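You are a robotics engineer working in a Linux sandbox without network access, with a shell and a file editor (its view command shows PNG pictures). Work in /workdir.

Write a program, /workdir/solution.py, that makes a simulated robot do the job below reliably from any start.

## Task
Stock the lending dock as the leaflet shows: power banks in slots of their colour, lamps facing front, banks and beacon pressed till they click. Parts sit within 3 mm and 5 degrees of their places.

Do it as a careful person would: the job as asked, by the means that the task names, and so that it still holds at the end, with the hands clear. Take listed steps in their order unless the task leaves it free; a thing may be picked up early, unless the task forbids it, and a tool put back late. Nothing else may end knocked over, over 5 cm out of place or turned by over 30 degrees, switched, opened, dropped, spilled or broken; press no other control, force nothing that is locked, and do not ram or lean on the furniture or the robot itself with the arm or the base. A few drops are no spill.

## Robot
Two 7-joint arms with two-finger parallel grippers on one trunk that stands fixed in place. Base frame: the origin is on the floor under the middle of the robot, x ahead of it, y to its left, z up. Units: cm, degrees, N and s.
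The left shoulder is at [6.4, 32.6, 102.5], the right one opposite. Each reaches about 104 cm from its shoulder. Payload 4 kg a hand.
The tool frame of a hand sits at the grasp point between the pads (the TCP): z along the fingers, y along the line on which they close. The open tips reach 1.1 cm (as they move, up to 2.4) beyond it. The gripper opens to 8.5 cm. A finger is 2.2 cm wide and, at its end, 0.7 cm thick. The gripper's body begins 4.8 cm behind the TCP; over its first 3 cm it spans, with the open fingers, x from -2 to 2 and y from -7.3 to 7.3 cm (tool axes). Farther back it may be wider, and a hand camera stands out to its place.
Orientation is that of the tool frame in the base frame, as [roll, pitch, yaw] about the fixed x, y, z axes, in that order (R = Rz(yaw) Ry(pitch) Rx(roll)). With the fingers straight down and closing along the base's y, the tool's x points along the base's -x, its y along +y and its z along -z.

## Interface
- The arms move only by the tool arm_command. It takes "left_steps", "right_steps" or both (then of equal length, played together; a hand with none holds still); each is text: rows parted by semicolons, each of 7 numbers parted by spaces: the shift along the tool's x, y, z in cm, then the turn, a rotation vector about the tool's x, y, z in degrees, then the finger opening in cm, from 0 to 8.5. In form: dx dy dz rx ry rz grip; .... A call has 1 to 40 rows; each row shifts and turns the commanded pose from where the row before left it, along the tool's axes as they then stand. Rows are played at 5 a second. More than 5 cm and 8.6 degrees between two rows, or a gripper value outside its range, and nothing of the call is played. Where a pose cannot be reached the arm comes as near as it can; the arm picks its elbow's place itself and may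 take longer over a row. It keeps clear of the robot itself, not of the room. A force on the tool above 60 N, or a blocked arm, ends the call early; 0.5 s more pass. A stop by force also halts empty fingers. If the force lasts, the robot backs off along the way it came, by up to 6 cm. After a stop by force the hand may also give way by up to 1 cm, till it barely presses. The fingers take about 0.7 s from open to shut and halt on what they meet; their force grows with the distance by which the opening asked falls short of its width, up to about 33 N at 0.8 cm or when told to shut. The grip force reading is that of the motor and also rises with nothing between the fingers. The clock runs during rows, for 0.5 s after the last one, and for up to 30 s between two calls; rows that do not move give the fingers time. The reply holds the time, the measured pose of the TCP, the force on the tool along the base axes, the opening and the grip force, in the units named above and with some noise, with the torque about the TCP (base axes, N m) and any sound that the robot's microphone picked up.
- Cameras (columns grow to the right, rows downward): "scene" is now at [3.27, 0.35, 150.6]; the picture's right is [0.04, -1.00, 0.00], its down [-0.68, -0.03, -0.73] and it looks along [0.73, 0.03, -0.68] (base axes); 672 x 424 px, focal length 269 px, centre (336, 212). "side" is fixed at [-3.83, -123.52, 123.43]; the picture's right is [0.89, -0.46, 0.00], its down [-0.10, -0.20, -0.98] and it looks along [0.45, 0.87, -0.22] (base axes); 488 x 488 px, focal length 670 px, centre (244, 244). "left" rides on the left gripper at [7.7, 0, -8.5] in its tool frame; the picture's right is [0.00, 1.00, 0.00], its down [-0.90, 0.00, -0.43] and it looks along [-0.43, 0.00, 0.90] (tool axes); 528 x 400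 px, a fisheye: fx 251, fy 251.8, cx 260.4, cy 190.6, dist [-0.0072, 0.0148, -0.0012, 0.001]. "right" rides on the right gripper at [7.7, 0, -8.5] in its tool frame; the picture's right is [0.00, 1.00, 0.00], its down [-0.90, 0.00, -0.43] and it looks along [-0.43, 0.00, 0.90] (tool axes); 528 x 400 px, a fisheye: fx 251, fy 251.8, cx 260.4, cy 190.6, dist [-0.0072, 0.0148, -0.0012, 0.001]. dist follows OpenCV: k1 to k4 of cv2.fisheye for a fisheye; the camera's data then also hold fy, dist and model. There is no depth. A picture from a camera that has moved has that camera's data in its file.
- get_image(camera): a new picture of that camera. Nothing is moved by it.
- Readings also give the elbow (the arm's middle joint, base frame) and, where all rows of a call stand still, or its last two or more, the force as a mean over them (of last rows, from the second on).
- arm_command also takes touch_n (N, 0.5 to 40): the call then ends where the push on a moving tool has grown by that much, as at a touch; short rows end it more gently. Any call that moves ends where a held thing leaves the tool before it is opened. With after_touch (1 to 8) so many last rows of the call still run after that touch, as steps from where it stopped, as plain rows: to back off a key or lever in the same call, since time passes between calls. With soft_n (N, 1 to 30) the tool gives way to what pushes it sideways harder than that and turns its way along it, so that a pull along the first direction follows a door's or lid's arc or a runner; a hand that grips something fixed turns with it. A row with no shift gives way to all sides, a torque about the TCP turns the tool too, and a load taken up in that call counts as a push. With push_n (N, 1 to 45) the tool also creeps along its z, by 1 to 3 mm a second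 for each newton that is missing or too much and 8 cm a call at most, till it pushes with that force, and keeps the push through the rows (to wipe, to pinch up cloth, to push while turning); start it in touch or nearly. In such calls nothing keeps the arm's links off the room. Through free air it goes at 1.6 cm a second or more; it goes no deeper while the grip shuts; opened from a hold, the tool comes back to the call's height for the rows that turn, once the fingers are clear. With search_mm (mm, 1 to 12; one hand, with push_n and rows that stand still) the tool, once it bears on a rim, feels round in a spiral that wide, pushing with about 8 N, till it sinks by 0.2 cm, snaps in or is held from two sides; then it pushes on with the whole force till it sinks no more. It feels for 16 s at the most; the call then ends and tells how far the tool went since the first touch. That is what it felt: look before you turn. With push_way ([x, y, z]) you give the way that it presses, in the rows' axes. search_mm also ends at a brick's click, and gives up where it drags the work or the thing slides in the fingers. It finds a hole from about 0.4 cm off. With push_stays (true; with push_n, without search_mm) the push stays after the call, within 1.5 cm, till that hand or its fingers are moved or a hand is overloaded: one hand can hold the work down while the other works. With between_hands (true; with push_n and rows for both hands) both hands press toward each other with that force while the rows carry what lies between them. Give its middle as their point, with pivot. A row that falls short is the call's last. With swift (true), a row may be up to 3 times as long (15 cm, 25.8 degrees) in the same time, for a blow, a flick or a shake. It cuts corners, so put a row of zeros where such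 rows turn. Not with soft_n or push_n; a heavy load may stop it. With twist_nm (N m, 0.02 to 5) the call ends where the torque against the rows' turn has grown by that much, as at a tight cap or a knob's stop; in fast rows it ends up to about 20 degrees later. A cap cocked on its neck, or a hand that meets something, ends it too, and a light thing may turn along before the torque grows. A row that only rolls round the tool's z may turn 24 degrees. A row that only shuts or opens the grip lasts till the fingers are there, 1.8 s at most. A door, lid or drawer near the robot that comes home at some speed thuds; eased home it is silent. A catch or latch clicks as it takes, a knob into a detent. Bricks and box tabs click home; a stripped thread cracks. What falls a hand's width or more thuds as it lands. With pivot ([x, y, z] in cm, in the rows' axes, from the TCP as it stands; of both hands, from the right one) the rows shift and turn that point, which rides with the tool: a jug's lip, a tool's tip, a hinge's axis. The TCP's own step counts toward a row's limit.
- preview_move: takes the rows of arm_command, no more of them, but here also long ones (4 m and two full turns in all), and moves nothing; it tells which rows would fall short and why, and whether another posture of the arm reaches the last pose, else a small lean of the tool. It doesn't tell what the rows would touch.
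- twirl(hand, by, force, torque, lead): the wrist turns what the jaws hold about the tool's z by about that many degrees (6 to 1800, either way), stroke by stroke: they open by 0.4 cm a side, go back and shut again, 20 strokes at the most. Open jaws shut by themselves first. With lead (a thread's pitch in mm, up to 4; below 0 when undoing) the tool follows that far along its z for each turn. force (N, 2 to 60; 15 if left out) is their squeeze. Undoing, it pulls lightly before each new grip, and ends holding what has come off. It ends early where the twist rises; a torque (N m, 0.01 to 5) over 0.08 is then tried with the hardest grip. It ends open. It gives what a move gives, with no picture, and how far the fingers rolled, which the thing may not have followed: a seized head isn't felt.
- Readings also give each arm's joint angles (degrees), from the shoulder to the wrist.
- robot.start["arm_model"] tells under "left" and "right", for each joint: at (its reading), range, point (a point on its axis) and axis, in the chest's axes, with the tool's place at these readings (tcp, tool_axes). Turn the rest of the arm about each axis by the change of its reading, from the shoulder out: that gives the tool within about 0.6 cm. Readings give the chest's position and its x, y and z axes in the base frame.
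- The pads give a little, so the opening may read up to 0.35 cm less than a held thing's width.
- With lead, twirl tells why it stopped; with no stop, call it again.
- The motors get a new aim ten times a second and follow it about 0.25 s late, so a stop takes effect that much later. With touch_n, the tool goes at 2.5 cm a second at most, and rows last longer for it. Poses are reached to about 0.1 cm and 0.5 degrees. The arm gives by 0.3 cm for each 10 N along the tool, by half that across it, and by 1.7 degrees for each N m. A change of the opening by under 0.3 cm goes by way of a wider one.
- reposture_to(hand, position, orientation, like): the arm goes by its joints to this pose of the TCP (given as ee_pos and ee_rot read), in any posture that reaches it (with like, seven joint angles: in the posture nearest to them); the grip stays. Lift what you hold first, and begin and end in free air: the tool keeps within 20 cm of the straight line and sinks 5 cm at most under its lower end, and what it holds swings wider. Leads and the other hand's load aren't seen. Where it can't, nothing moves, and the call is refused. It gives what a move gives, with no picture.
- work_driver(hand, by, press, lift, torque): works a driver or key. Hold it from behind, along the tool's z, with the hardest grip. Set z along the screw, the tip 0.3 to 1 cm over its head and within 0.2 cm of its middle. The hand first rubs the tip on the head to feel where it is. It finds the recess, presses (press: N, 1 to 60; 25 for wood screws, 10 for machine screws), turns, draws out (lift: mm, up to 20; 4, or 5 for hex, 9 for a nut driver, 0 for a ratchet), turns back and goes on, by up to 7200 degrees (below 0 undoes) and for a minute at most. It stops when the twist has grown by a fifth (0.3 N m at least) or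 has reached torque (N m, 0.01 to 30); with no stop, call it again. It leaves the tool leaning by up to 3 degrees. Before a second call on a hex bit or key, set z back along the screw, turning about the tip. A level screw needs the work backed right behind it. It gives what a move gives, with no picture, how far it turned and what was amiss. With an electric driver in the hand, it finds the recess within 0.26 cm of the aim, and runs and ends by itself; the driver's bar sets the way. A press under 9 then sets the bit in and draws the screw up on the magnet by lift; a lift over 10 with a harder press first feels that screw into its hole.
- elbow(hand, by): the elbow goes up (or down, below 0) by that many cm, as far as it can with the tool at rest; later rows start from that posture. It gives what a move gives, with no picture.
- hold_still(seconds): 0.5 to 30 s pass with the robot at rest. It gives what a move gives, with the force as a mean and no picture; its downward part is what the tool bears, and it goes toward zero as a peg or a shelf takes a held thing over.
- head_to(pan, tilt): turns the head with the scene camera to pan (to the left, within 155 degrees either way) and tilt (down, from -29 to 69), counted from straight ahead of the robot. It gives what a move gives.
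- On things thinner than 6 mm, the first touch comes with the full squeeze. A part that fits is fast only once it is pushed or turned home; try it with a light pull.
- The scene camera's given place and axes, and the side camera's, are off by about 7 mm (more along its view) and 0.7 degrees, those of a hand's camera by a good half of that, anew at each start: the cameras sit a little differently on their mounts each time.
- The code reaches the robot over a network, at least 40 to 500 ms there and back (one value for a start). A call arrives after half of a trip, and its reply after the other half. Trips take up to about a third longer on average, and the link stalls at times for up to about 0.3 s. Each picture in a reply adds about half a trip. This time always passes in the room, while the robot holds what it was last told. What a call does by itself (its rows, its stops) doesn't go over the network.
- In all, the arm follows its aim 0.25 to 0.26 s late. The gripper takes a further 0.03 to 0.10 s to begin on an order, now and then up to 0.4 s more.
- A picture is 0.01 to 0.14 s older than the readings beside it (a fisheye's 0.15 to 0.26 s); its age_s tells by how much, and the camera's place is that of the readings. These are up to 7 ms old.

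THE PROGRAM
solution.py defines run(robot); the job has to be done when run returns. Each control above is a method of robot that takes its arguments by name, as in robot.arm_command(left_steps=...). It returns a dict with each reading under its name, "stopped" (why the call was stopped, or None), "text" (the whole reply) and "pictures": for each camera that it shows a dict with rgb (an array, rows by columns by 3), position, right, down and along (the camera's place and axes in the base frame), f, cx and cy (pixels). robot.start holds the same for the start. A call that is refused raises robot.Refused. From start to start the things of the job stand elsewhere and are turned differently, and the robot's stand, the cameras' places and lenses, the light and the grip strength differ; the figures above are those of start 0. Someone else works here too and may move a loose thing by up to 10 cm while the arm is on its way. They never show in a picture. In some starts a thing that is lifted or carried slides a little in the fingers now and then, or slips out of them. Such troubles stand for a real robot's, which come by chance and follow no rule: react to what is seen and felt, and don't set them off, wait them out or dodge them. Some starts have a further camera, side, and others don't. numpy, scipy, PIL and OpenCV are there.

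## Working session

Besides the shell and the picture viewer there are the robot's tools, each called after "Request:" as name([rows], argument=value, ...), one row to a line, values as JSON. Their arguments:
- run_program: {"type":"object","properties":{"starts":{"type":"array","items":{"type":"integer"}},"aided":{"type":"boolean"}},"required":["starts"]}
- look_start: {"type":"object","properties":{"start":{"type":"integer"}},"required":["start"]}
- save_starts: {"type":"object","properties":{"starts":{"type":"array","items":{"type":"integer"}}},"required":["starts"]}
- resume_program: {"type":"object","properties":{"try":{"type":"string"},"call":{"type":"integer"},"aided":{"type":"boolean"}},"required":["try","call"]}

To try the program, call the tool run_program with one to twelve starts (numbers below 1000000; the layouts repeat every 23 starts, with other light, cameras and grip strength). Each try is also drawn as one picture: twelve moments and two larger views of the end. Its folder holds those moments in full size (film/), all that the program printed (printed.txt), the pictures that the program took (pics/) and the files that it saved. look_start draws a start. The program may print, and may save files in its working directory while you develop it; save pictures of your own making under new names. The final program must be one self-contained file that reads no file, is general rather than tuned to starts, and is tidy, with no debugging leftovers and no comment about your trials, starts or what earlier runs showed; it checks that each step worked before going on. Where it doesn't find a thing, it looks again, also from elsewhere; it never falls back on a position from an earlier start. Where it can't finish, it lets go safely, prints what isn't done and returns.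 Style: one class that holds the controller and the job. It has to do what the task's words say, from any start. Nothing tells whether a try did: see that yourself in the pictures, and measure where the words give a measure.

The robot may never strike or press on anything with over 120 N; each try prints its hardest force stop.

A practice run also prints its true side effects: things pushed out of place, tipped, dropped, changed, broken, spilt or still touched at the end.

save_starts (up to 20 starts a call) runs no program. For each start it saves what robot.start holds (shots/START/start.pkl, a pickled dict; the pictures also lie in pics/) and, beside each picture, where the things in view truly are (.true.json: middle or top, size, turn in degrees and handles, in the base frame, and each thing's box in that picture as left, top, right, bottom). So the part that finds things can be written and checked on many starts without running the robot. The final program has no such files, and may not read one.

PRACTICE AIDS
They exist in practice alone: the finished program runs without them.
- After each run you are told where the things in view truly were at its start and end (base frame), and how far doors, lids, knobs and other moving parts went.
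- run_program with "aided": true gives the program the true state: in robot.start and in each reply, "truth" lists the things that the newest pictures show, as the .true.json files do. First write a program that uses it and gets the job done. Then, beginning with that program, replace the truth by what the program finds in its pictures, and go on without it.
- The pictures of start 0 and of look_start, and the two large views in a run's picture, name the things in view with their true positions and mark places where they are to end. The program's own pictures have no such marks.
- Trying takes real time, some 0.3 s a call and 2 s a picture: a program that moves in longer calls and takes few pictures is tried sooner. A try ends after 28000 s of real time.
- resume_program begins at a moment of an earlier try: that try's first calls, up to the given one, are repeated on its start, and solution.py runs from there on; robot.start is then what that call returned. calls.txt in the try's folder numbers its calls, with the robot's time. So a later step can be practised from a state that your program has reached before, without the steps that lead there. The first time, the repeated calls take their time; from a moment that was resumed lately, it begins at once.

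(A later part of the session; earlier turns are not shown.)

```bash
cd /workdir; cat w/build.sh; wc -l w/p1_vision.py w/p2_job.py w/p3_dev.py; cat w/p1_vision.py
```

```text
#!/bin/bash
# usage: build.sh [final | 'python settings' [extra file]]
cd /workdir
if [ "$1" = final ]; then cat w/p1_vision.py w/p2_job.py > solution.py; else
( cat w/p1_vision.py w/p2_job.py w/p3_dev.py; echo "KEEP=False; VERBOSE=False"; echo "$1"; [ -n "$2" ] && cat $2 ) > solution.py; fi
python3 -c "import ast;ast.parse(open('solution.py').read())" && wc -l solution.py
  501 w/p1_vision.py
  785 w/p2_job.py
   76 w/p3_dev.py
 1362 total
"""Stock the lending dock: six power banks, the ready beacon and the sign, in the leaflet's order.

Units are cm, degrees and N. Poses are 4 x 4 matrices in the base frame. A thing's own frame sits
at its middle, with x toward its back, y along its width and z up.
"""
import contextlib
import itertools
import re
from types import SimpleNamespace as Record

import cv2
import numpy as np
from numpy.linalg import inv
from scipy.spatial import ConvexHull
from scipy.spatial.transform import Rotation

HANDS = {'left': 1, 'right': -1}
OTHER = {'left': 'right', 'right': 'left'}
UP = np.array([0., 0., 1.])
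DOWN = np.diag([-1., 1., -1.])
IMPOSSIBLE = 1000
FAR = 1000


# ---------------------------------------------------------------- geometry

def turn(axes, degrees):
    return Rotation.from_euler(axes, degrees, degrees=True).as_matrix()


def to_rotvec(R):
    return Rotation.from_matrix(R).as_rotvec(degrees=True)


def from_rotvec(v):
    return Rotation.from_rotvec(v, degrees=True).as_matrix()


def frame(place=(0, 0, 0), R=np.eye(3)):
    T = np.zeros(np.broadcast_shapes(np.shape(place)[:-1], R.shape[:-2]) + (4, 4))
    T[..., :3, :3], T[..., :3, 3], T[..., 3, 3] = R, place, 1
    return T


def nudge(change):
    """The pose of a shift and a rotation vector, six numbers in all."""
    return frame(change[..., :3], from_rotvec(change[..., 3:]))


def level_poses(grid):
    """The poses of a grid of shifts along x and y and turns about z."""
    x, y, yaw = grid.reshape(3, -1)
    return frame(np.column_stack([x, y, 0 * x]), turn('z', yaw[:, None]))


def shifted(T, by):
    return frame(T[..., :3, 3] + by, T[..., :3, :3])


def rotated(T, vectors):
    return vectors @ np.swapaxes(T[..., :3, :3], -1, -2).copy()


def placed(T, points):
    return rotated(T, points) + T[..., None, :3, 3]


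def apart(A, B):
    """Distance and angle between two poses."""
    return norm(A[:3, 3] - B[:3, 3]), norm(to_rotvec(A[:3, :3].T @ B[:3, :3]))


def dot(a, b):
    return np.einsum('...i,...i', a, b)


def norm(v):
    return np.sqrt(dot(v, v))


def unit(v):
    return v / (norm(v)[..., None] + 1e-9)


def angle(a, b):
    return np.degrees(np.arccos(np.clip(dot(unit(a), unit(b)), -1, 1)))


def wrap(degrees):
    return (degrees + 180) % 360 - 180


def ramp(value, zero, one):
    return np.clip((value - zero) / (one - zero), 0, 1)


def eased(share):
    """A share of the time as a share of the way, for a move that starts and ends gently."""
    return share ** 2 * (3 - 2 * share)


def box(middle, size):
    return np.array([middle, np.multiply(size, .5)], float)


def corners(block):
    return block[0] + block[1] * list(itertools.product((-1, 1), repeat=3))


def extent(thing):
    """The corners of a thing's boxes, in the base frame."""
    return placed(thing.pose, np.concatenate([corners(block) for block in thing.boxes]))


def clearance(poses, boxes, things):
    """For each pose of a body made of boxes: its gap to the things, along the best separating axis."""
    own = np.swapaxes(poses[:, :3, :3], 1, 2)
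    middles = placed(poses, boxes[..., 0, :])
    least = np.full(len(poses), np.inf)
    for thing in things:
        theirs = np.broadcast_to(thing.pose[:3, :3].T, own.shape)
        crossed = unit(np.cross(own[:, :, None], theirs[:, None])).reshape(-1, 9, 3)
        axes = np.concatenate([own, theirs, crossed], 1).transpose(0, 2, 1)
        reach = boxes[..., 1, :] @ abs(own @ axes)
        for middle, half in thing.boxes:
            gaps = abs((middles - placed(thing.pose, middle)) @ axes) - reach - (half @ abs(theirs @ axes))[:, None]
            least = np.minimum(least, gaps.max(2).min(1))
    return least


# ---------------------------------------------------------------- the things of the job

TABLE_HEIGHT = 74.
# Name and place in the dock's frame, in the leaflet's order: back row, front row, beacon, sign.
SEATS = [('teal', (.2, -8, 3.3)), ('red', (.2, 0, 3.3)), ('yellow', (.2, 8, 3.3)),
         ('yellow', (-5.2, -8, 3.3)), ('teal', (-5.2, 0, 3.3)), ('red', (-5.2, 8, 3.3)),
         ('beacon', (5.8, -9.5, 4.8)), ('sign', (6, 2, 6.7))]
FLIPS = frame(R=np.array([np.eye(3), turn('z', 180), turn('x', 180), turn('y', 180)]))
QUARTER_TURNS = Rotation.create_group('O').as_matrix()
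PART_COLOURS = ('red', 'yellow', 'teal', 'green', 'purple')
# Hue, its spread, and the saturations from which the colour is possible and sure. Shaded yellow turns orange.
HUES = [('red', 0, 17, .2, .45), ('yellow', 48, 11, .25, .55), ('yellow', 38, 11, .68, .8), ('teal', 183, 17, .2, .4),
        ('green', 118, 42, .15, .35), ('purple', 296, 44, .1, .25), ('wood', 29, 11, .15, .3), ('table', 217, 15, .08, .18)]


def patch(colour, points, count=160, crisp=True):
    """A convex piece of one colour, with probes spread over its surface; a crisp one has edges to measure by."""
    hull = ConvexHull(points)
    triangles = points[hull.simplices]
    areas = norm(np.cross(triangles[:, 1] - triangles[:, 0], triangles[:, 2] - triangles[:, 0]))
    steps = (np.arange(count) + .5) / count
    which = np.searchsorted(np.cumsum(areas) / areas.sum(), steps)
    u, v = np.sqrt(steps * count * .755 % 1), steps * count * .57 % 1
    probes = np.einsum('kn,nkd->nd', [1 - u, u * v, u * (1 - v)], triangles[which])
    return Record(colour=colour, points=points, crisp=crisp, probes=probes, normals=hull.equations[which, :3],
                  area=hull.area / count)


def panel(colour, middle, size):
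    """A flat patch that only serves to recognise a thing."""
    return patch(colour, corners(box(middle, np.maximum(size, .02))), 80, False)


def rings(profile):
    return np.array([(r * np.cos(a), r * np.sin(a), z) for z, r in profile for a in np.arange(16) * np.pi / 8])


def make(name):
    """The model of a thing.

    It has solid boxes, coloured patches, the height of its middle over the table when it stands, and for a
    part the holds (closing axis, width, points to pinch, cost) and the marks that tell its front and its top.
    """
    holds, marks = [], []
    if name == 'table':
        stands, boxes, patches = -5, [box((6, 0, 0), (92, 122, 10))], []
    elif name == 'dock':
        stands, boxes = 3.5, [box((0, 0, 0), (17, 26, 7))]
        patches = [patch(colour, corners(box((x, y, 3.5), (3.19, 7.44, .02))), 60) for colour, (x, y, _) in SEATS[:6]]
        patches += [panel('white', (x, 0, 3.5), (long, 26, 0)) for x, long in ((5.3, 6.4), (-2.5, 2), (-7.7, 1.6))]
        patches += [panel('purple', (-8.5, 0, 0), (0, 24, 5.2)), panel('table', (-11, 0, -3.4), (4, 26, 0))]
        patches += [panel('table', (-2, y, -3.4), (13, 3, 0)) for y in (-15, 15)]
    elif name == 'rack':
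        stands, boxes = 1.6, [box((0, 0, 0), (23, 9.6, 3.2))]
        patches = [patch('wood', corners(boxes[0]), 300)]
    elif name == 'leaflet':
        stands, boxes = 4, [box((9.7, 0, 2.25 * k - 1.75), (19.4 - 3.2 * k, 42, 4.5 * k + 4.5)) for k in range(6)]
        foot = corners(box((1.4, 0, 0), (.02, 42, 8.5))) @ turn('y', 20).T
        patches = [patch('not table', foot, crisp=False), panel('table', (-2.5, 0, -3.9), (5, 48, 0))]
        patches += [panel('table', (1.4, y, 0), (0, 5, 8)) for y in (-23.5, 23.5)]
    elif name == 'sign':
        stands, boxes = 6.3, [box((0, 0, 1.15), (.6, 12, 7.7)), box((0, 0, -3.5), (.6, 6, 3))]
        patches = [patch('purple', corners(boxes[0]), 240), patch('purple', corners(boxes[1]), 40)]
        holds = [(0, .6, [(0, y, z) for y in (-4.8, -2.4, 0, 2.4, 4.8)], cost) for z, cost in ((3.5, 0), (1, 15), (-1.5, 15))]
        holds += [(1, 6, [(0, 0, -4.3), (0, 0, -3.5)], 40), (2, 7.7, [(0, y, 1.15) for y in (-4.6, 4.6)], 50)]
    elif name == 'beacon':
        stands, boxes = 4.5, [box((0, 0, .7), (2.5, 2.5, 4)), box((0, 0, -2), (1, 1, 1.4))]
        dome = patch('green', rings([(-.7, 1.2), (2.15, 1.2), (2.5, 1.07), (2.7, .7)]))
        collar = patch('black', rings([(-1.3, 1.3), (-.7, 1.3)]), 100, False)
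        dome.normals[dome.normals[:, 2] < -.9] = collar.normals[collar.normals[:, 2] > .9] = 0
        patches = [dome, collar]
        holds = [(axis, 2.5, [(0, 0, 1.4), (0, 0, .6)], cost) for axis, cost in ((1, 0), (0, 30))]
        holds.append((2, 5.4, [(0, 0, 0)], 80))
    else:
        stands, boxes = 6.2, [box((0, 0, 0), (1.7, 6, 10.8))]
        rounded = [corners(box((0, 0, 0), 2 * boxes[0][1] - .24 * (1 - axis))) for axis in np.eye(3)]
        patches = [patch(name, np.concatenate(rounded), 260)]
        holds = [(1, 6, [(0, 0, 4.2)], 0), (1, 6, [(0, 0, z) for z in (2, 0, -2, -4.2)], 15),
                 (0, 1.7, [(0, 0, 4.2)], 60), (0, 1.7, [(0, 0, 0), (0, 0, -3.5)], 75)]
        marks = [box((-.85, 0, 3.85), (0, 4.8, 1.7)), box((0, 0, 5.4), (.8, 2, 0))]
    return Record(name=name, stands=stands, boxes=np.array(boxes), patches=patches, holds=holds, marks=marks,
                  pose=None, facing=np.zeros(len(FLIPS)), grasp=None, latched=False, seated=False)


# ---------------------------------------------------------------- the hand

WIDE_OPEN = 8.5
SPARE = .75      # room beside each finger on the way to a part
RELEASE = .35    # the same when letting go in the dock
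HOVER = 7        # how far off a grasp the hand stops to look
SIDE_ROOM = 77   # how far to a side of the table's middle an elbow or a wrist may get
PASSING = 200    # the cost of passing a part from hand to hand
LIFTS = (0, 2, 4, 6, 8, 11, 14, 18, 24)
HAND_CAMERA = np.array([7.7, 0, -8.5])
CLEAR_SIGHT = unit(np.array([-.25, 0, 1]))
# The left hand's survey: how far left of the dock it looks, from which side and distance, and the camera's side.
TOUR = [(18, (-.9, 0, 1), 30, (-1, 0, 0)), (-14, (-.9, .2, 1), 32, (-1, 0, 0)), (0, (-.3, -.2, 1), 22, (0, -1, 0)),
        (8, (.25, 0, 1), 26, (1, 0, 0)), (-3, (-.1, .6, 1), 24, (0, 1, 0))]


def finger_tip(opening):
    """How far the finger tips reach beyond the TCP; they swing on links."""
    return np.sqrt(5.72 ** 2 - (opening / 2 - .45) ** 2) - 3.2


def hand_boxes(opening, spare=0):
    """The hand in its tool frame (fingers, palm, wrist, camera), with the fingers `spare` farther out each."""
    tip, half = finger_tip(opening), opening / 2 + spare
    links = ((2.2, .75, 0, 1.5), (2.2, 1.4, 1.5, 2.25), (3.9, 3.1, 3.75, 3))
    fingers = [box((0, side * (half + thick / 2), tip - start - long / 2), (wide, thick, long))
               for side in (1, -1) for wide, thick, start, long in links]
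    return np.array(fingers + [box((0, 0, -7.4), (4, 13 + .2 * opening, 5.2)), box((0, 0, -22), (9, 9, 28)),
                               box((7.5, 0, -11), (7, 11, 6))])


def grasps_of(part):
    """Every way to pinch a part: the tool's poses in the part's frame, the widths, and a cost for a poor hold."""
    tilts = np.arange(-180, 180, 5.)[:, None]
    pad = np.mgrid[-1:1.1:.5, 0:1, -3.65:0:.2].reshape(3, -1).T
    families = []
    for axis, width, points, cost in part.holds:
        spins = np.roll(np.eye(3), axis - 1, 0) @ turn('z', [[0], [180]])
        turns = (turn('xyz'[axis], tilts)[:, None] @ spins).reshape(-1, 3, 3)
        depths = frame(np.outer((-.4, -.15, .15, .4, .7, 1.1, 1.6, 2.1) - finger_tip(width), UP))
        poses = (frame(np.array(points)[:, None], turns)[:, :, None] @ depths).reshape(-1, 4, 4)
        poses = poses[clearance(poses, hand_boxes(width, .5), [Record(pose=np.eye(4), boxes=part.boxes)]) > .25]
        touch = placed(poses, pad + finger_tip(width) * UP)
        area = .09 * np.any([(abs(touch - middle) < half).all(2) for middle, half in part.boxes], 0).sum(1)
        costs = cost + 50 / (area + .5) + 2 * norm(poses[:, :2, 3])
        families.append((poses[area > .4], np.full(np.sum(area > .4), width), costs[area > .4]))
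    return map(np.concatenate, zip(*families))


def drawn_back(tools, distance):
    """The tool moved off a grasp as steeply upward as it can go with the part still between its fingers."""
    closing = tools[..., :3, 1]
    return shifted(tools, distance * unit(UP - closing[..., 2:] * closing - .002 * tools[..., :3, 2]))


def backed_off(tools, distance):
    return tools @ frame(-distance * UP)


def crowding(gap, least, ample):
    """A cost for a gap to other things: none if it is ample, prohibitive if it is below the least."""
    return IMPOSSIBLE * (gap < least) + 25 * ramp(gap, ample, least)


def cheapest(costs, surcharge):
    """The least total cost and its index; the slow surcharge is worked out only for those that may win."""
    best = (np.inf, 0)
    order = np.argsort(costs)
    for batch in np.array_split(order, len(order) // 150 + 1):
        if costs[batch[0]] >= min(best[0], IMPOSSIBLE):
            break
        totals = costs[batch] + surcharge(batch)
        best = min(best, (totals.min(), batch[totals.argmin()]))
    return best


# ---------------------------------------------------------------- pictures

def colour_maps(rgb):
    """For each colour, how well every pixel of a white-balanced picture shows it, from 0 to 255."""
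    hue, saturation, value = cv2.split(cv2.cvtColor(cv2.GaussianBlur(rgb, (0, 0), .6), cv2.COLOR_RGB2HSV))
    lit = ramp(saturation * value, .02, .05)
    maps = {}
    for name, middle, spread, low, high in HUES:
        shown = ramp(abs(wrap(hue - middle)), spread + 2, spread - 3) * ramp(saturation, low, high) * lit
        maps[name] = np.maximum(shown, maps.get(name, 0))
    maps['black'] = ramp(value, .35, .25) * ramp(saturation * value, .08, .04)
    maps['white'] = ramp(saturation, .2, .1) * ramp(value, .4, .6)
    maps['not table'] = 1 - maps['table']
    return {name: np.uint8(255 * shown) for name, shown in maps.items()}


def pixels(view, local):
    """Where points, given in the camera's frame, fall in its picture."""
    if view.dist is None:
        scale = 1 / np.maximum(local[..., 2], 1e-3)
    else:
        radius = np.hypot(local[..., 0], local[..., 1]) + 1e-9
        off = np.arctan2(radius, local[..., 2])
        scale = off * np.polyval([*view.dist[::-1], 1], off * off) / radius
    return local[..., :2] * scale[..., None] * view.focal + view.centre


def rays(view, spots):
    """The directions, in the camera's frame, in which pixels look."""
    flat = (spots - view.centre) / view.focal
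    if view.dist is None:
        return unit(np.concatenate([flat, np.ones_like(flat[..., :1])], -1))
    off = radius = norm(flat)[..., None]
    for _ in range(3):
        off = radius / np.polyval([*view.dist[::-1], 1], off * off)
    return np.concatenate([unit(flat) * np.sin(off), np.cos(off)], -1)


def sample(image, spots):
    """The values of a picture at the nearest pixels; zero outside it."""
    column, row = np.rint(spots[..., 0]).astype(int), np.rint(spots[..., 1]).astype(int)
    height, width = image.shape
    inside = (column >= 0) & (column < width) & (row >= 0) & (row < height)
    return image[row * inside, column * inside] * inside


def outline(piece, local_pose, spacing=.35):
    """Points round a patch's silhouette, in its own frame, and the way along the silhouette at each."""
    local = placed(local_pose, piece.points)
    axis = unit(local.mean(0))
    across = unit(np.cross((.1, 1, 0), axis))
    flat = local @ np.array([across, np.cross(axis, across)]).T / np.maximum(local @ axis, .1)[:, None]
    ring = piece.points[ConvexHull(flat, qhull_options='QJ').vertices]
    sides = np.roll(ring, -1, 0) - ring
    ends = np.cumsum(norm(sides))
    along = np.arange(spacing / 2, ends[-1], spacing)
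    which = np.searchsorted(ends, along)
    ways = unit(sides[which])
    return ring[which] + sides[which] - ways * (ends[which] - along)[:, None], ways


def with_scenery(view, things, sought):
    """The view with the known things in it: how far each pixel sees, and its evidence for the sought thing's colours.

    Colours that the known things account for are no evidence, nor are those of the room beyond the table.
    """
    height, width = view.brightness.shape
    ways = rays(view, np.stack(np.meshgrid(np.arange(1, width, 3), np.arange(1, height, 3)), -1))
    depth = np.full(ways.shape[:2], FAR, np.float32)
    unexplained = {colour: shown.copy() for colour, shown in view.colours.items()}
    for thing in things + view.limbs:
        eye = inv(thing.pose) @ view.pose
        slopes = 1 / (np.tensordot(eye[:3, :3], ways, (1, 2)) + 1e-9)
        for middle, half in thing.boxes:
            centre, spread = slopes * (middle - eye[:3, 3])[:, None, None], abs(slopes) * half[:, None, None]
            enters, leaves = (centre - spread).max(0), (centre + spread).min(0)
            depth = np.where((enters > 0) & (enters < leaves), np.minimum(depth, enters), depth)
        for piece in thing.patches:
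            local = placed(inv(eye), outline(piece, inv(eye), 1)[0])
            if local[:, 2].min() > 1:
                ring = [np.int32(np.rint(pixels(view, local)))]
                cv2.polylines(cv2.fillPoly(unexplained[piece.colour], ring, 0), ring, True, 0, 3)
    depth = cv2.erode(np.float32(depth), np.ones((2, 2)))
    depth = cv2.resize(depth, (width, height), interpolation=cv2.INTER_NEAREST)
    strangers = sum(np.float32(unexplained[colour]) for colour in PART_COLOURS) / 255
    against = np.clip(1 - .7 * strangers, .3, 1) * (.5 + .5 * ramp(view.brightness, .2, .4))
    evidence = {colour: (unexplained[colour] * (depth < FAR) - (255 - view.colours[colour]) * against) / 255
                for colour in {piece.colour for piece in sought.patches}}
    return Record(**vars(view), depth=depth * (view.brightness > 0), evidence=evidence)


def support(thing, poses, views, every=1):
    """For each pose: by how many pixels the pictures speak for the thing being there, and how many they show of it."""
    votes, shown = np.zeros(len(poses)), np.zeros(len(poses))
    for view in views:
        local_poses = inv(view.pose) @ poses
        for piece in thing.patches:
            local = placed(local_poses, piece.probes[::every])
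            distance, spots = norm(local), pixels(view, local)
            area = np.maximum(0, -dot(rotated(local_poses, piece.normals[::every]), local))
            area *= piece.area * view.focal[0] ** 2 / np.maximum(distance, 5) ** 3
            area *= (distance < sample(view.depth, spots) + .3)
            votes += dot(area, sample(view.evidence[piece.colour], spots))
            shown += area.sum(1)
    return votes, shown


def coloured(places, colour, views):
    """For each place: how many of the views show that colour there, less those that show another."""
    votes = 0
    for view in views:
        local = placed(inv(view.pose), places)
        spots = pixels(view, local)
        votes += sample(cv2.blur(view.evidence[colour], (5, 5)), spots) * (norm(local) < sample(view.depth, spots))
    return votes


def climb(thing, poses, views, spread, rounds=14):
    """The best-supported pose near the given ones, by a random search that narrows round by round."""
    random = np.random.default_rng(0)
    votes = support(thing, poses, views, 3)[0]
    for k in range(rounds):
        best = np.argsort(-votes)[:max(3, 48 >> k // 3)]
        poses, votes = poses[best], votes[best]
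        tried = poses[:, None] @ nudge(random.normal(size=(200 // len(best), 6)) * spread * .85 ** k)
        tried = np.concatenate([poses[:, None], tried], 1)
        results = support(thing, tried.reshape(-1, 4, 4), views)[0].reshape(len(best), -1)
        poses, votes = tried[np.arange(len(best)), results.argmax(1)], results.max(1)
    return poses[votes.argmax()]


def edges(piece, pieces, pose, view, reach):
    """Match a patch's silhouette to colour edges up to `reach` pixels away.

    Gives the matched points, the edges' places and normals in the picture, and the number of points in sight.
    """
    local_pose = inv(view.pose) @ pose
    points, ways = outline(piece, local_pose)
    local = placed(local_pose, points)
    spots = pixels(view, local)
    normals = unit(pixels(view, placed(local_pose, points + .05 * ways)) - spots)[:, ::-1] * (1, -1)
    in_sight = np.all([norm(local) < sample(view.depth, spots + k * normals) + .8 for k in (-2, 2)], 0)
    for twin in (other for other in pieces if other.colour == piece.colour and other is not piece):
        shadow = ConvexHull([(0, 0, 0), *3 * placed(local_pose, twin.points)], qhull_options='QJ').equations
        in_sight &= (local @ shadow[:, :3].T + shadow[:, 3]).max(1) > -.03
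    offsets = np.arange(-reach - 3, reach + 3.1, .5)
    line = np.float32(spots[:, None] + offsets[:, None] * normals[:, None])
    rgb, shown = (cv2.remap(image, line, None, cv2.INTER_LINEAR) for image in (view.rgb, view.colours[piece.colour]))
    slope = norm(np.roll(rgb, -1, 1) - np.roll(rgb, 1, 1))
    inner, outer = (np.mean([np.roll(shown, side * k, 1) for k in (3, 4, 5)], 0) / 255 for side in (1, -1))
    leaving = np.maximum(inner - outer, 0) * (abs(offsets) <= reach)
    peak = (leaving * np.sqrt(slope) * np.exp(-(offsets / reach) ** 2 / 2)).argmax(1)
    weights = slope ** 2 * (abs(offsets - offsets[peak, None]) < 1.6) + 1e-12
    found = spots + normals * (dot(weights, offsets) / weights.sum(1))[:, None]
    good = in_sight & (leaving[np.arange(len(peak)), peak] > .3)
    return points[good], found[good], normals[good], in_sight.sum()


def fit(thing, pose, views, spread, cameras=(), reaches=(8, 5, 3, 2), pivot=None):
    """Refine a pose on the edges in the views; `spread` is its expected error in the axes of `pivot`.

    The mounts of the named cameras are refined along with it. Gives the pose, the corrections to those mounts,
    and the share of the silhouette that was found where it then belongs.
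    """
    pivot = pose if pivot is None else pivot
    scale = np.array([spread] + [(.4, .4, .4, .4, .4, .4)] * len(cameras))
    pieces = [piece for piece in thing.patches if piece.crisp]

    def unpack(x):
        change, *mounts = nudge(x.reshape(-1, 6) * scale)
        return pivot @ change @ inv(pivot) @ pose, dict(zip(cameras, mounts))

    def misses(x):
        moved, mounts = unpack(x)
        return np.concatenate([
            dot(pixels(view, placed(inv(view.pose @ mounts.get(view.camera, np.eye(4))) @ moved, points)) - found, normals)
            for view, points, found, normals in matches])

    x = np.zeros(scale.size)
    for reach in reaches:
        moved, mounts = unpack(x)
        matches, in_sight = [], 0
        for view in views:
            seen_from = Record(**{**vars(view), 'pose': view.pose @ mounts.get(view.camera, np.eye(4))})
            *lists, counts = zip(*(edges(piece, pieces, moved, seen_from, reach) for piece in pieces))
            matches.append((view, *map(np.concatenate, lists)))
            in_sight += sum(counts)
        for _ in range(3):
            miss = misses(x)
            slopes = np.array([misses(x + step) - miss for step in .01 * np.eye(len(x))]) / .01
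            weighted = slopes / (1 + (4 * miss / reach) ** 2)
            x = x - np.linalg.solve(weighted @ slopes.T + 2 * np.eye(len(x)), weighted @ miss + 2 * x)
    close = np.concatenate([np.full(len(points), max(1.2, .08 * view.focal[0] / apart(view.pose, pose)[0]))
                            for view, points, *_ in matches])
    return *unpack(x), np.sum(abs(misses(x)) < close) / max(in_sight, 15)


def marked(thing, pose, view):
    """How strongly a picture shows a bank's lamps and socket where this pose puts them; below zero, it doesn't."""
    score = 0
    for middle, half in thing.marks:
        local_pose = inv(view.pose) @ pose
        local = placed(local_pose, middle + half * np.random.default_rng(0).uniform(-1, 1, (150, 3)))
        distance, spots = norm(local), pixels(view, local)
        squarely = -rotated(local_pose, np.sign(middle) * (half == 0)) @ unit(local.mean(0))
        in_sight = distance < sample(view.depth, spots) + .3
        width = 2 * half[half > 0].min() * squarely * view.focal[0] / distance.mean()
        if width > 2.5 and in_sight.mean() > .8:
            dark, bright = np.percentile(sample(view.brightness, spots[in_sight]), (4, 96))
            score += width * (.74 - dark / bright)
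    return score
```

```bash
cd /workdir; sed -n 1,330p w/p2_job.py
```

```text
# ---------------------------------------------------------------- the controller and the job

class DockStocker:
    """Finds the dock and the parts with the cameras and brings each part to its seat.

    A step that fails raises RuntimeError; the job then frees the hands, looks for the part again and retries.
    """

    def __init__(self, robot):
        self.robot, self.now = robot, robot.start
        self.arms = {hand: self.arm_geometry(hand) for hand in HANDS}
        self.grip = dict.fromkeys(HANDS, WIDE_OPEN)
        self.held = {}
        self.whites = {}
        self.mounts = {camera: np.eye(4) for camera in ('scene', *HANDS)}
        self.orientations = Rotation.random(12000, random_state=0).as_matrix()
        self.table, self.dock, self.leaflet, *self.racks = map(make, ('table', 'dock', 'leaflet', 'rack', 'rack'))
        self.table.pose = frame((60, 0, TABLE_HEIGHT + self.table.stands))
        self.parts = [make(name) for name, _ in SEATS]

    # ------------------------------------------------------------ what is where

    def tool(self, hand):
        return frame(self.now[hand + '_ee_pos'], turn('xyz', self.now[hand + '_ee_rot']))

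    def limb(self, hand):
        """A hand and its forearm as things."""
        tool = self.tool(hand)
        wrist = backed_off(tool, self.arms[hand].hand)[:3, 3]
        up = self.now[hand + '_elbow'] - wrist
        forearm = frame(wrist + up / 2, from_rotvec(unit(np.cross(UP, up)) * angle(UP, up)))
        return [Record(pose=tool, boxes=hand_boxes(self.now[hand + '_opening']), patches=[]),
                Record(pose=forearm, boxes=[box((0, 0, 0), (9, 9, norm(up) + 9))], patches=[])]

    def table_height(self):
        return self.table.pose[2, 3] - self.table.stands

    def things(self, *without):
        """All things whose pose is known, apart from the given ones."""
        return [thing for thing in (self.table, self.dock, self.leaflet, *self.racks, *self.parts)
                if thing.pose is not None and not any(thing is other for other in without)]

    def seat(self, part):
        return self.dock.pose @ frame(next(place for other, (_, place) in zip(self.parts, SEATS) if other is part))

    def place_dock(self, pose):
        """Note a new pose of the dock, and of all that is seated in it."""
        self.dock.pose = pose
        for part in self.parts:
            if part.seated:
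                part.pose = self.seat(part)

    def height(self, part):
        """How far a part is above its seat."""
        return part.pose[2, 3] - self.seat(part)[2, 3]

    def depth(self, part):
        """How deep a seated part reaches into the dock."""
        bottom = self.seat(part)[2, 3] + np.min(part.boxes[:, 0, 2] - part.boxes[:, 1, 2])
        return self.dock.pose[2, 3] + self.dock.stands - bottom

    def is_in_seat(self, part):
        distance, turned = apart(part.pose, self.seat(part))
        return distance < .6 and (angle(part.pose[:3, 2], UP) if part.name == 'beacon' else turned) < 8

    def is_home(self, part):
        return self.is_in_seat(part) and (part.latched or part.name == 'sign')

    # ------------------------------------------------------------ the arms' reach

    def arm_geometry(self, hand):
        model = self.now['arm_model'][hand]
        joints, axes = np.add(model['point'], self.now['chest position']), np.array(model['axis'])
        tool = self.tool(hand)
        sense = np.sign(axes[6] @ tool[:3, 2])
        hinge = axes[5] * np.sign(axes[5] @ np.cross(joints[5] - joints[3], tool[:3, 2])) @ tool[:3, :3]
        return Record(shoulder=np.append(joints[0, :2], joints[1, 2]), upper=norm(joints[3] - joints[1]),
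                      fore=norm(joints[5] - joints[3]), hand=norm(tool[:3, 3] - joints[5]), sense=sense,
                      roll=sense * model['at'][6] + np.degrees(np.arctan2(hinge[1], hinge[0])))

    def posture(self, hand, tools):
        """The arm at these tool poses.

        Gives the wrist's place and its span from the shoulder, its bend and roll with the elbow up, and how far out
        to its side of the table the arm gets if the elbow swings out.
        """
        arm, side, forward = self.arms[hand], HANDS[hand], tools[..., :3, 2]
        wrist = tools[..., :3, 3] - arm.hand * forward
        span, line = norm(wrist - arm.shoulder), unit(wrist - arm.shoulder)
        along = np.clip((arm.upper ** 2 - arm.fore ** 2 + span ** 2) / (2 * span), 0, arm.upper)[..., None]
        hub, radius = arm.shoulder + along * line, np.sqrt(arm.upper ** 2 - along ** 2)
        raised, swung = (hub + radius * unit(way - dot(way, line)[..., None] * line)
                         for way in np.array([(0, .2 * side, 1), (0, side, 0)]))
        hinge = np.cross(wrist - raised, forward)
        roll = arm.roll - np.degrees(np.arctan2(dot(hinge, tools[..., :3, 1]), dot(hinge, tools[..., :3, 0])))
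        out = np.maximum(side * swung[..., 1], side * wrist[..., 1]) - side * self.table.pose[1, 3]
        return Record(wrist=wrist, span=span, bend=angle(wrist - raised, forward), roll=wrap(roll), out=out)

    def strain(self, hand, tools, rolled=150):
        """A cost for tool poses that bring the arm near its limits, the trunk or a wall beside the table."""
        arm = self.posture(hand, tools)
        slack = self.arms[hand].upper + self.arms[hand].fore - arm.span
        excesses = (8 * (3.5 - slack), 4 * (34 - arm.span), 3 * (arm.bend - 105), 35 - arm.bend,
                    2 * (abs(arm.roll) - rolled), 4 * (25 - arm.wrist[..., 0]), 4 * (arm.out - SIDE_ROOM + 3),
                    2 * (-10 - HANDS[hand] * arm.wrist[..., 1]))
        beyond = (slack < .8) | (arm.span < 28) | (arm.bend > 120) | (arm.out > SIDE_ROOM)
        return IMPOSSIBLE * beyond + np.maximum(excesses, 0).sum(0)

    # ------------------------------------------------------------ moving

    def read(self, reply):
        self.now = reply
        for hand, part in self.held.items():
            part.pose = self.tool(hand) @ inv(part.grasp)
            for sound in re.findall('snap|click|pop', str(reply.get('heard'))):
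                part.latched = sound != 'pop' and apart(part.pose, self.seat(part))[0] < 3

    def rows(self, hand, poses):
        steps = inv(poses[:-1]) @ poses[1:]
        table = np.column_stack([steps[:, :3, 3], to_rotvec(steps[:, :3, :3]), np.full(len(steps), self.grip[hand])])
        return {hand + '_steps': '; '.join(' '.join(f'{value:.4f}' for value in row) for row in table)}

    def play(self, hand, poses, **options):
        """Lead the tool through the poses; false if it was stopped on the way."""
        poses = np.array([self.tool(hand), *poses])
        for first in range(0, len(poses) - 1, 40):
            self.read(self.robot.arm_command(**self.rows(hand, poses[first:first + 41]), **options))
            self.check_hold(hand)
            if self.now['stopped'] or 'out of reach' in self.now['text']:
                return False
        return True

    def check_hold(self, hand):
        part = self.held.get(hand)
        if part is not None and abs(self.now[hand + '_opening'] - part.width) > min(.6, .7 * part.width):
            raise RuntimeError('it is not in the fingers')

    def way(self, start, goal, step, other_way_round=False, fewest=1):
        """Poses that ease from start to goal: a straight line, a swing of the tool's axis and a roll about it."""
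        swing = unit(np.cross(start[:3, 2], goal[:3, 2])) * angle(start[:3, 2], goal[:3, 2])
        roll = to_rotvec((from_rotvec(swing) @ start[:3, :3]).T @ goal[:3, :3])[2]
        roll -= other_way_round * np.copysign(360, roll)
        line = goal[:3, 3] - start[:3, 3]
        count = max(int(1.5 * max(norm(line) / step, np.hypot(roll, norm(swing)) / 8.4)) + 1, fewest)
        share = eased(np.arange(1, count + 1)[:, None] / count)
        return frame(start[:3, 3] + share * line, from_rotvec(share * swing) @ start[:3, :3] @ turn('z', share * roll))

    def move(self, hand, goal, step=3, **options):
        return self.play(hand, self.way(self.tool(hand), goal, step), **options)

    def move_up(self, hand, by, step=3, **options):
        return self.move(hand, shifted(self.tool(hand), by * UP), step, **options)

    def settle(self, hand, goal, tolerance):
        """Work off the small error with which the arm comes to rest."""
        for _ in range(6):
            tool = self.tool(hand)
            shift, twist = goal[:3, 3] - tool[:3, 3], to_rotvec(goal[:3, :3] @ tool[:3, :3].T)
            if norm(shift * (1, 1, .4)) < tolerance and norm(twist) < .4:
                break
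            self.move(hand, frame(tool[:3, 3] + .7 * shift, from_rotvec(.5 * twist) @ tool[:3, :3]))

    def fingers(self, hand, opening):
        self.grip[hand] = min(opening, WIDE_OPEN)
        self.play(hand, [self.tool(hand)])

    def room(self, hand, tools, things):
        """The gap between a hand at these poses, with what it holds, and the things."""
        gap = clearance(tools, hand_boxes(max(self.now[hand + '_opening'], self.grip[hand])), things)
        part = self.held.get(hand)
        return gap if part is None else np.minimum(gap, clearance(tools @ inv(part.grasp), part.boxes, things))

    def obstacles(self, hand):
        return self.things(self.held.get(hand)) + self.limb(OTHER[hand])

    def reachable(self, hand, poses):
        some = poses[np.unique(np.linspace(0, len(poses) - 1, 30).astype(int))]
        preview = self.robot.preview_move(**self.rows(hand, np.array([self.tool(hand), *some])))
        return hand + ' hand would fall short' not in preview['text']

    def lifted(self, hand, poses):
        """A way across, raised at each of its ends by as much as leaves room; none if it can't be got free."""
        lifts, share = np.array(list(itertools.product(LIFTS, LIFTS))), eased(np.linspace(0, 1, len(poses)))
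        routes = shifted(poses, (lifts @ [1 - share, share])[..., None] * UP)
        gaps = self.room(hand, routes.reshape(-1, 4, 4), self.obstacles(hand)).reshape(len(lifts), -1).min(1)
        at_ends = [self.room(hand, shifted(end, np.outer(LIFTS, UP)), self.limb(OTHER[hand])) for end in poses[[0, -1]]]
        gaps = np.minimum(gaps, np.minimum.outer(*np.minimum.accumulate(at_ends, 1)).ravel())
        costs = 2 * crowding(gaps, .3, 3) + self.strain(hand, routes, 180)[:, 1:].max(1) / 2 + .5 * lifts.sum(1)
        out, steps = self.posture(hand, routes).out, norm(np.diff(routes[..., :3, 3], axis=1))
        usable = (gaps > 0) & (steps.max(1) < 4.8) & (out.max(1) < max(SIDE_ROOM, out[0, 0]) + .3)
        return routes[np.where(usable, costs, np.inf).argmin()] if usable.any() else None

    def route(self, hand, goal):
        """The poses of a free way across to a goal that the arm can follow, rolling either way round; or none."""
        start, step = self.tool(hand), 3 if hand in self.held else 4
        ways = [np.array([start, *self.way(start, goal, step, other_way_round, 8)]) for other_way_round in (False, True)]

        def winding(poses):
            now = self.arms[hand].sense * self.now[hand + '_joint angles'][6]
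            return max(168, *abs(np.unwrap([now, *self.posture(hand, poses).roll], period=360)[2:]))

        for poses in sorted(ways, key=winding):
            poses = self.lifted(hand, poses) if winding(poses) < 300 else None
            if poses is not None and self.reachable(hand, poses):
                return poses
        return None

    def travel(self, hand, goal):
        """Go up, across and down to a pose in free air, if need be by way of the parking pose."""
        poses = self.route(hand, goal)
        if poses is None:
            self.unwind(hand)
            poses = self.route(hand, goal)
        if poses is None:
            raise RuntimeError(f'the {hand} hand finds no free way')
        rise = self.way(self.tool(hand), poses[0], 3) if poses[0, 2, 3] > self.tool(hand)[2, 3] + .1 else []
        if not self.play(hand, [*rise, *poses[1:]]):
            raise RuntimeError(f'the {hand} hand was stopped on its way')
        if poses[-1, 2, 3] > goal[2, 3] + .1:
            self.move(hand, goal, **({'touch_n': 6} if hand in self.held else {}))

    def parking(self, hand):
        return frame((42, 42 * HANDS[hand], self.table_height() + 30), turn('z', 90) @ DOWN)

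    def park(self, hand):
        if apart(self.tool(hand), self.parking(hand))[0] > 1:
            self.travel(hand, self.parking(hand))
            if abs(self.now[hand + '_joint angles'][2]) > 30:
                self.unwind(hand)

    def unwind(self, hand):
        """Go by the joints to the parking pose, in the plain elbow-up posture, if the arm finds a way."""
        goal, lacking = self.parking(hand), self.table_height() + 26 - self.tool(hand)[2, 3]
        if lacking > 0:
            self.move_up(hand, lacking)
        with contextlib.suppress(self.robot.Refused):
            self.read(self.robot.reposture_to(
                hand=hand, position=goal[:3, 3].tolist(), like=[-15, 15, 0, 95, 0, 70, 75 * HANDS[hand]],
                orientation=Rotation.from_matrix(goal[:3, :3]).as_euler('xyz', degrees=True).tolist()))
        self.check_hold(hand)

    # ------------------------------------------------------------ looking

    def look(self, camera):
        picture = self.robot.get_image(camera=camera)['pictures'][camera]
        if camera not in self.whites:
            dullest = picture['rgb'].min(2)
            self.whites[camera] = np.median(picture['rgb'][dullest >= np.percentile(dullest, 97)], 0)
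        rgb = np.float32(picture['rgb'] / self.whites[camera])
        axes = Rotation.from_matrix(np.transpose([picture['right'], picture['down'], picture['along']])).as_matrix()
        return Record(camera=camera, pose=frame(picture['position'], axes) @ self.mounts[camera], rgb=rgb,
                      brightness=rgb.max(2), colours=colour_maps(rgb), dist=picture.get('dist'),
                      focal=np.array([picture['f'], picture.get('fy', picture['f'])]),
                      centre=np.array([picture['cx'], picture['cy']]), limbs=self.limb('left') + self.limb('right'))

    def look_at(self, hand, target, side, distance, heading=None, headroom=11):
        """A picture of the target from about that side of it, with the camera on the `heading` side of the hand."""
        self.grip[hand] = WIDE_OPEN
        turns, farther = np.tile(self.orientations, (3, 1, 1)), np.repeat([0, 4, 8], len(self.orientations))
        tools = frame(target - turns @ HAND_CAMERA - (distance + farther)[:, None] * (turns @ CLEAR_SIGHT), turns)
        costs = angle(-turns @ CLEAR_SIGHT, np.array(side)) + self.strain(hand, tools) + 5 * farther
        costs += .1 * angle(turns[:, :, 0], self.tool(hand)[:3, 0]) if heading is None else .4 * angle(turns[:, :, 0], heading)
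        keep_out = Record(pose=shifted(self.table.pose, headroom * UP), boxes=self.table.boxes)
        things = self.obstacles(hand) + [keep_out]
        cost, best = cheapest(costs, lambda some: crowding(self.room(hand, tools[some], things), 3.5, 6))
        if cost >= IMPOSSIBLE:
            raise RuntimeError(f'the {hand} hand finds no place to look from')
        self.travel(hand, tools[best])
        self.play(hand, [self.tool(hand)])
        return self.look(hand)

    def look_round(self, hand, spot):
        """Pictures of a spot from three sides, taken from well above all that may lie about."""
        views = [self.look_at(hand, spot, side, 27, headroom=15) for side in ((-.7, 0, 1), (.2, .7, 1), (.2, -.7, 1))]
        self.park(hand)
        return views

    def staged(self, views, sought, *unknown):
        return [with_scenery(view, self.things(sought, *unknown), sought) for view in views]

    def agreement(self, thing, views):
        """From -1 to 1, how well staged views bear out a thing's pose; 0 where they show next to nothing of it."""
        votes, shown = support(thing, thing.pose[None], views)
        return votes[0] / max(shown[0], 20)

    def guesses(self, thing, views):
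        """Likely poses of a thing: standing anywhere on the table; for a part also its seat, and any pose at all."""
        random, is_part = np.random.default_rng(0), bool(thing.holds)
        surface = self.table.pose[:3, 3] - self.table.stands * UP
        if is_part:
            places = surface + np.mgrid[-40:45:1.2, -60:60:1.2, .4:18:1.2].reshape(3, -1).T
            votes = coloured(places, thing.patches[0].colour, views)
        else:
            poses = shifted(level_poses(np.mgrid[-40:45:2.4, -60:60:2.4, -30:31:30]), surface + thing.stands * UP)
            places, votes = poses[:, :3, 3], support(thing, poses, views, 13)[0]
        places = places[np.argsort(-votes)[:100]]
        standing = np.repeat(places * (1, 1, 0) + (surface[2] + thing.stands) * UP, 8, 0)
        turns = turn('z', random.normal(0, 35, (800, 1)))
        yield climb(thing, frame(standing, turns), views, (1.2, 1.2, is_part, 0, 0, 10))
        if is_part:
            yield self.seat(thing)
            turns, spread = self.orientations[:2400].copy(), (1, 1, 1, 12, 12, 12)
            turns[::2] = turn('z', random.uniform(0, 360, (1200, 1))) @ random.choice(QUARTER_TURNS, 1200)
            pose = climb(thing, frame(np.repeat(places, 24, 0), turns), views, spread)
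            yield climb(thing, pose @ frame(R=QUARTER_TURNS), views, spread, 18)

    def search(self, thing, views):
        """Give a thing the pose that the views bear out best, or none; true if they leave no doubt."""
        thing.pose = None
        views, found = self.staged(views, thing), []
        for pose in self.guesses(thing, views):
            share, lean = 1, 6 if found else .1
            if thing.holds:
                pose, _, share = fit(thing, pose, views, (.5, .5, .5, lean, lean, 5))
            (votes,), (shown,) = support(thing, pose[None], views)
            found.append((votes * (.5 + share) * (1 if found else 1.1) * (votes > .25 * max(shown, 20)), pose))
            sure = votes > .5 * shown and share > .8
            if sure:
                break
        score, pose = max(found, key=lambda candidate: candidate[0])
        if score > 0:
            thing.pose = pose
            self.straighten(thing)
            thing.facing = 2.5 * (thing.pose @ FLIPS)[:, 2, 2]
            self.tell_facing(thing, views)
        return sure

    def find_leaflet(self, overview):
```

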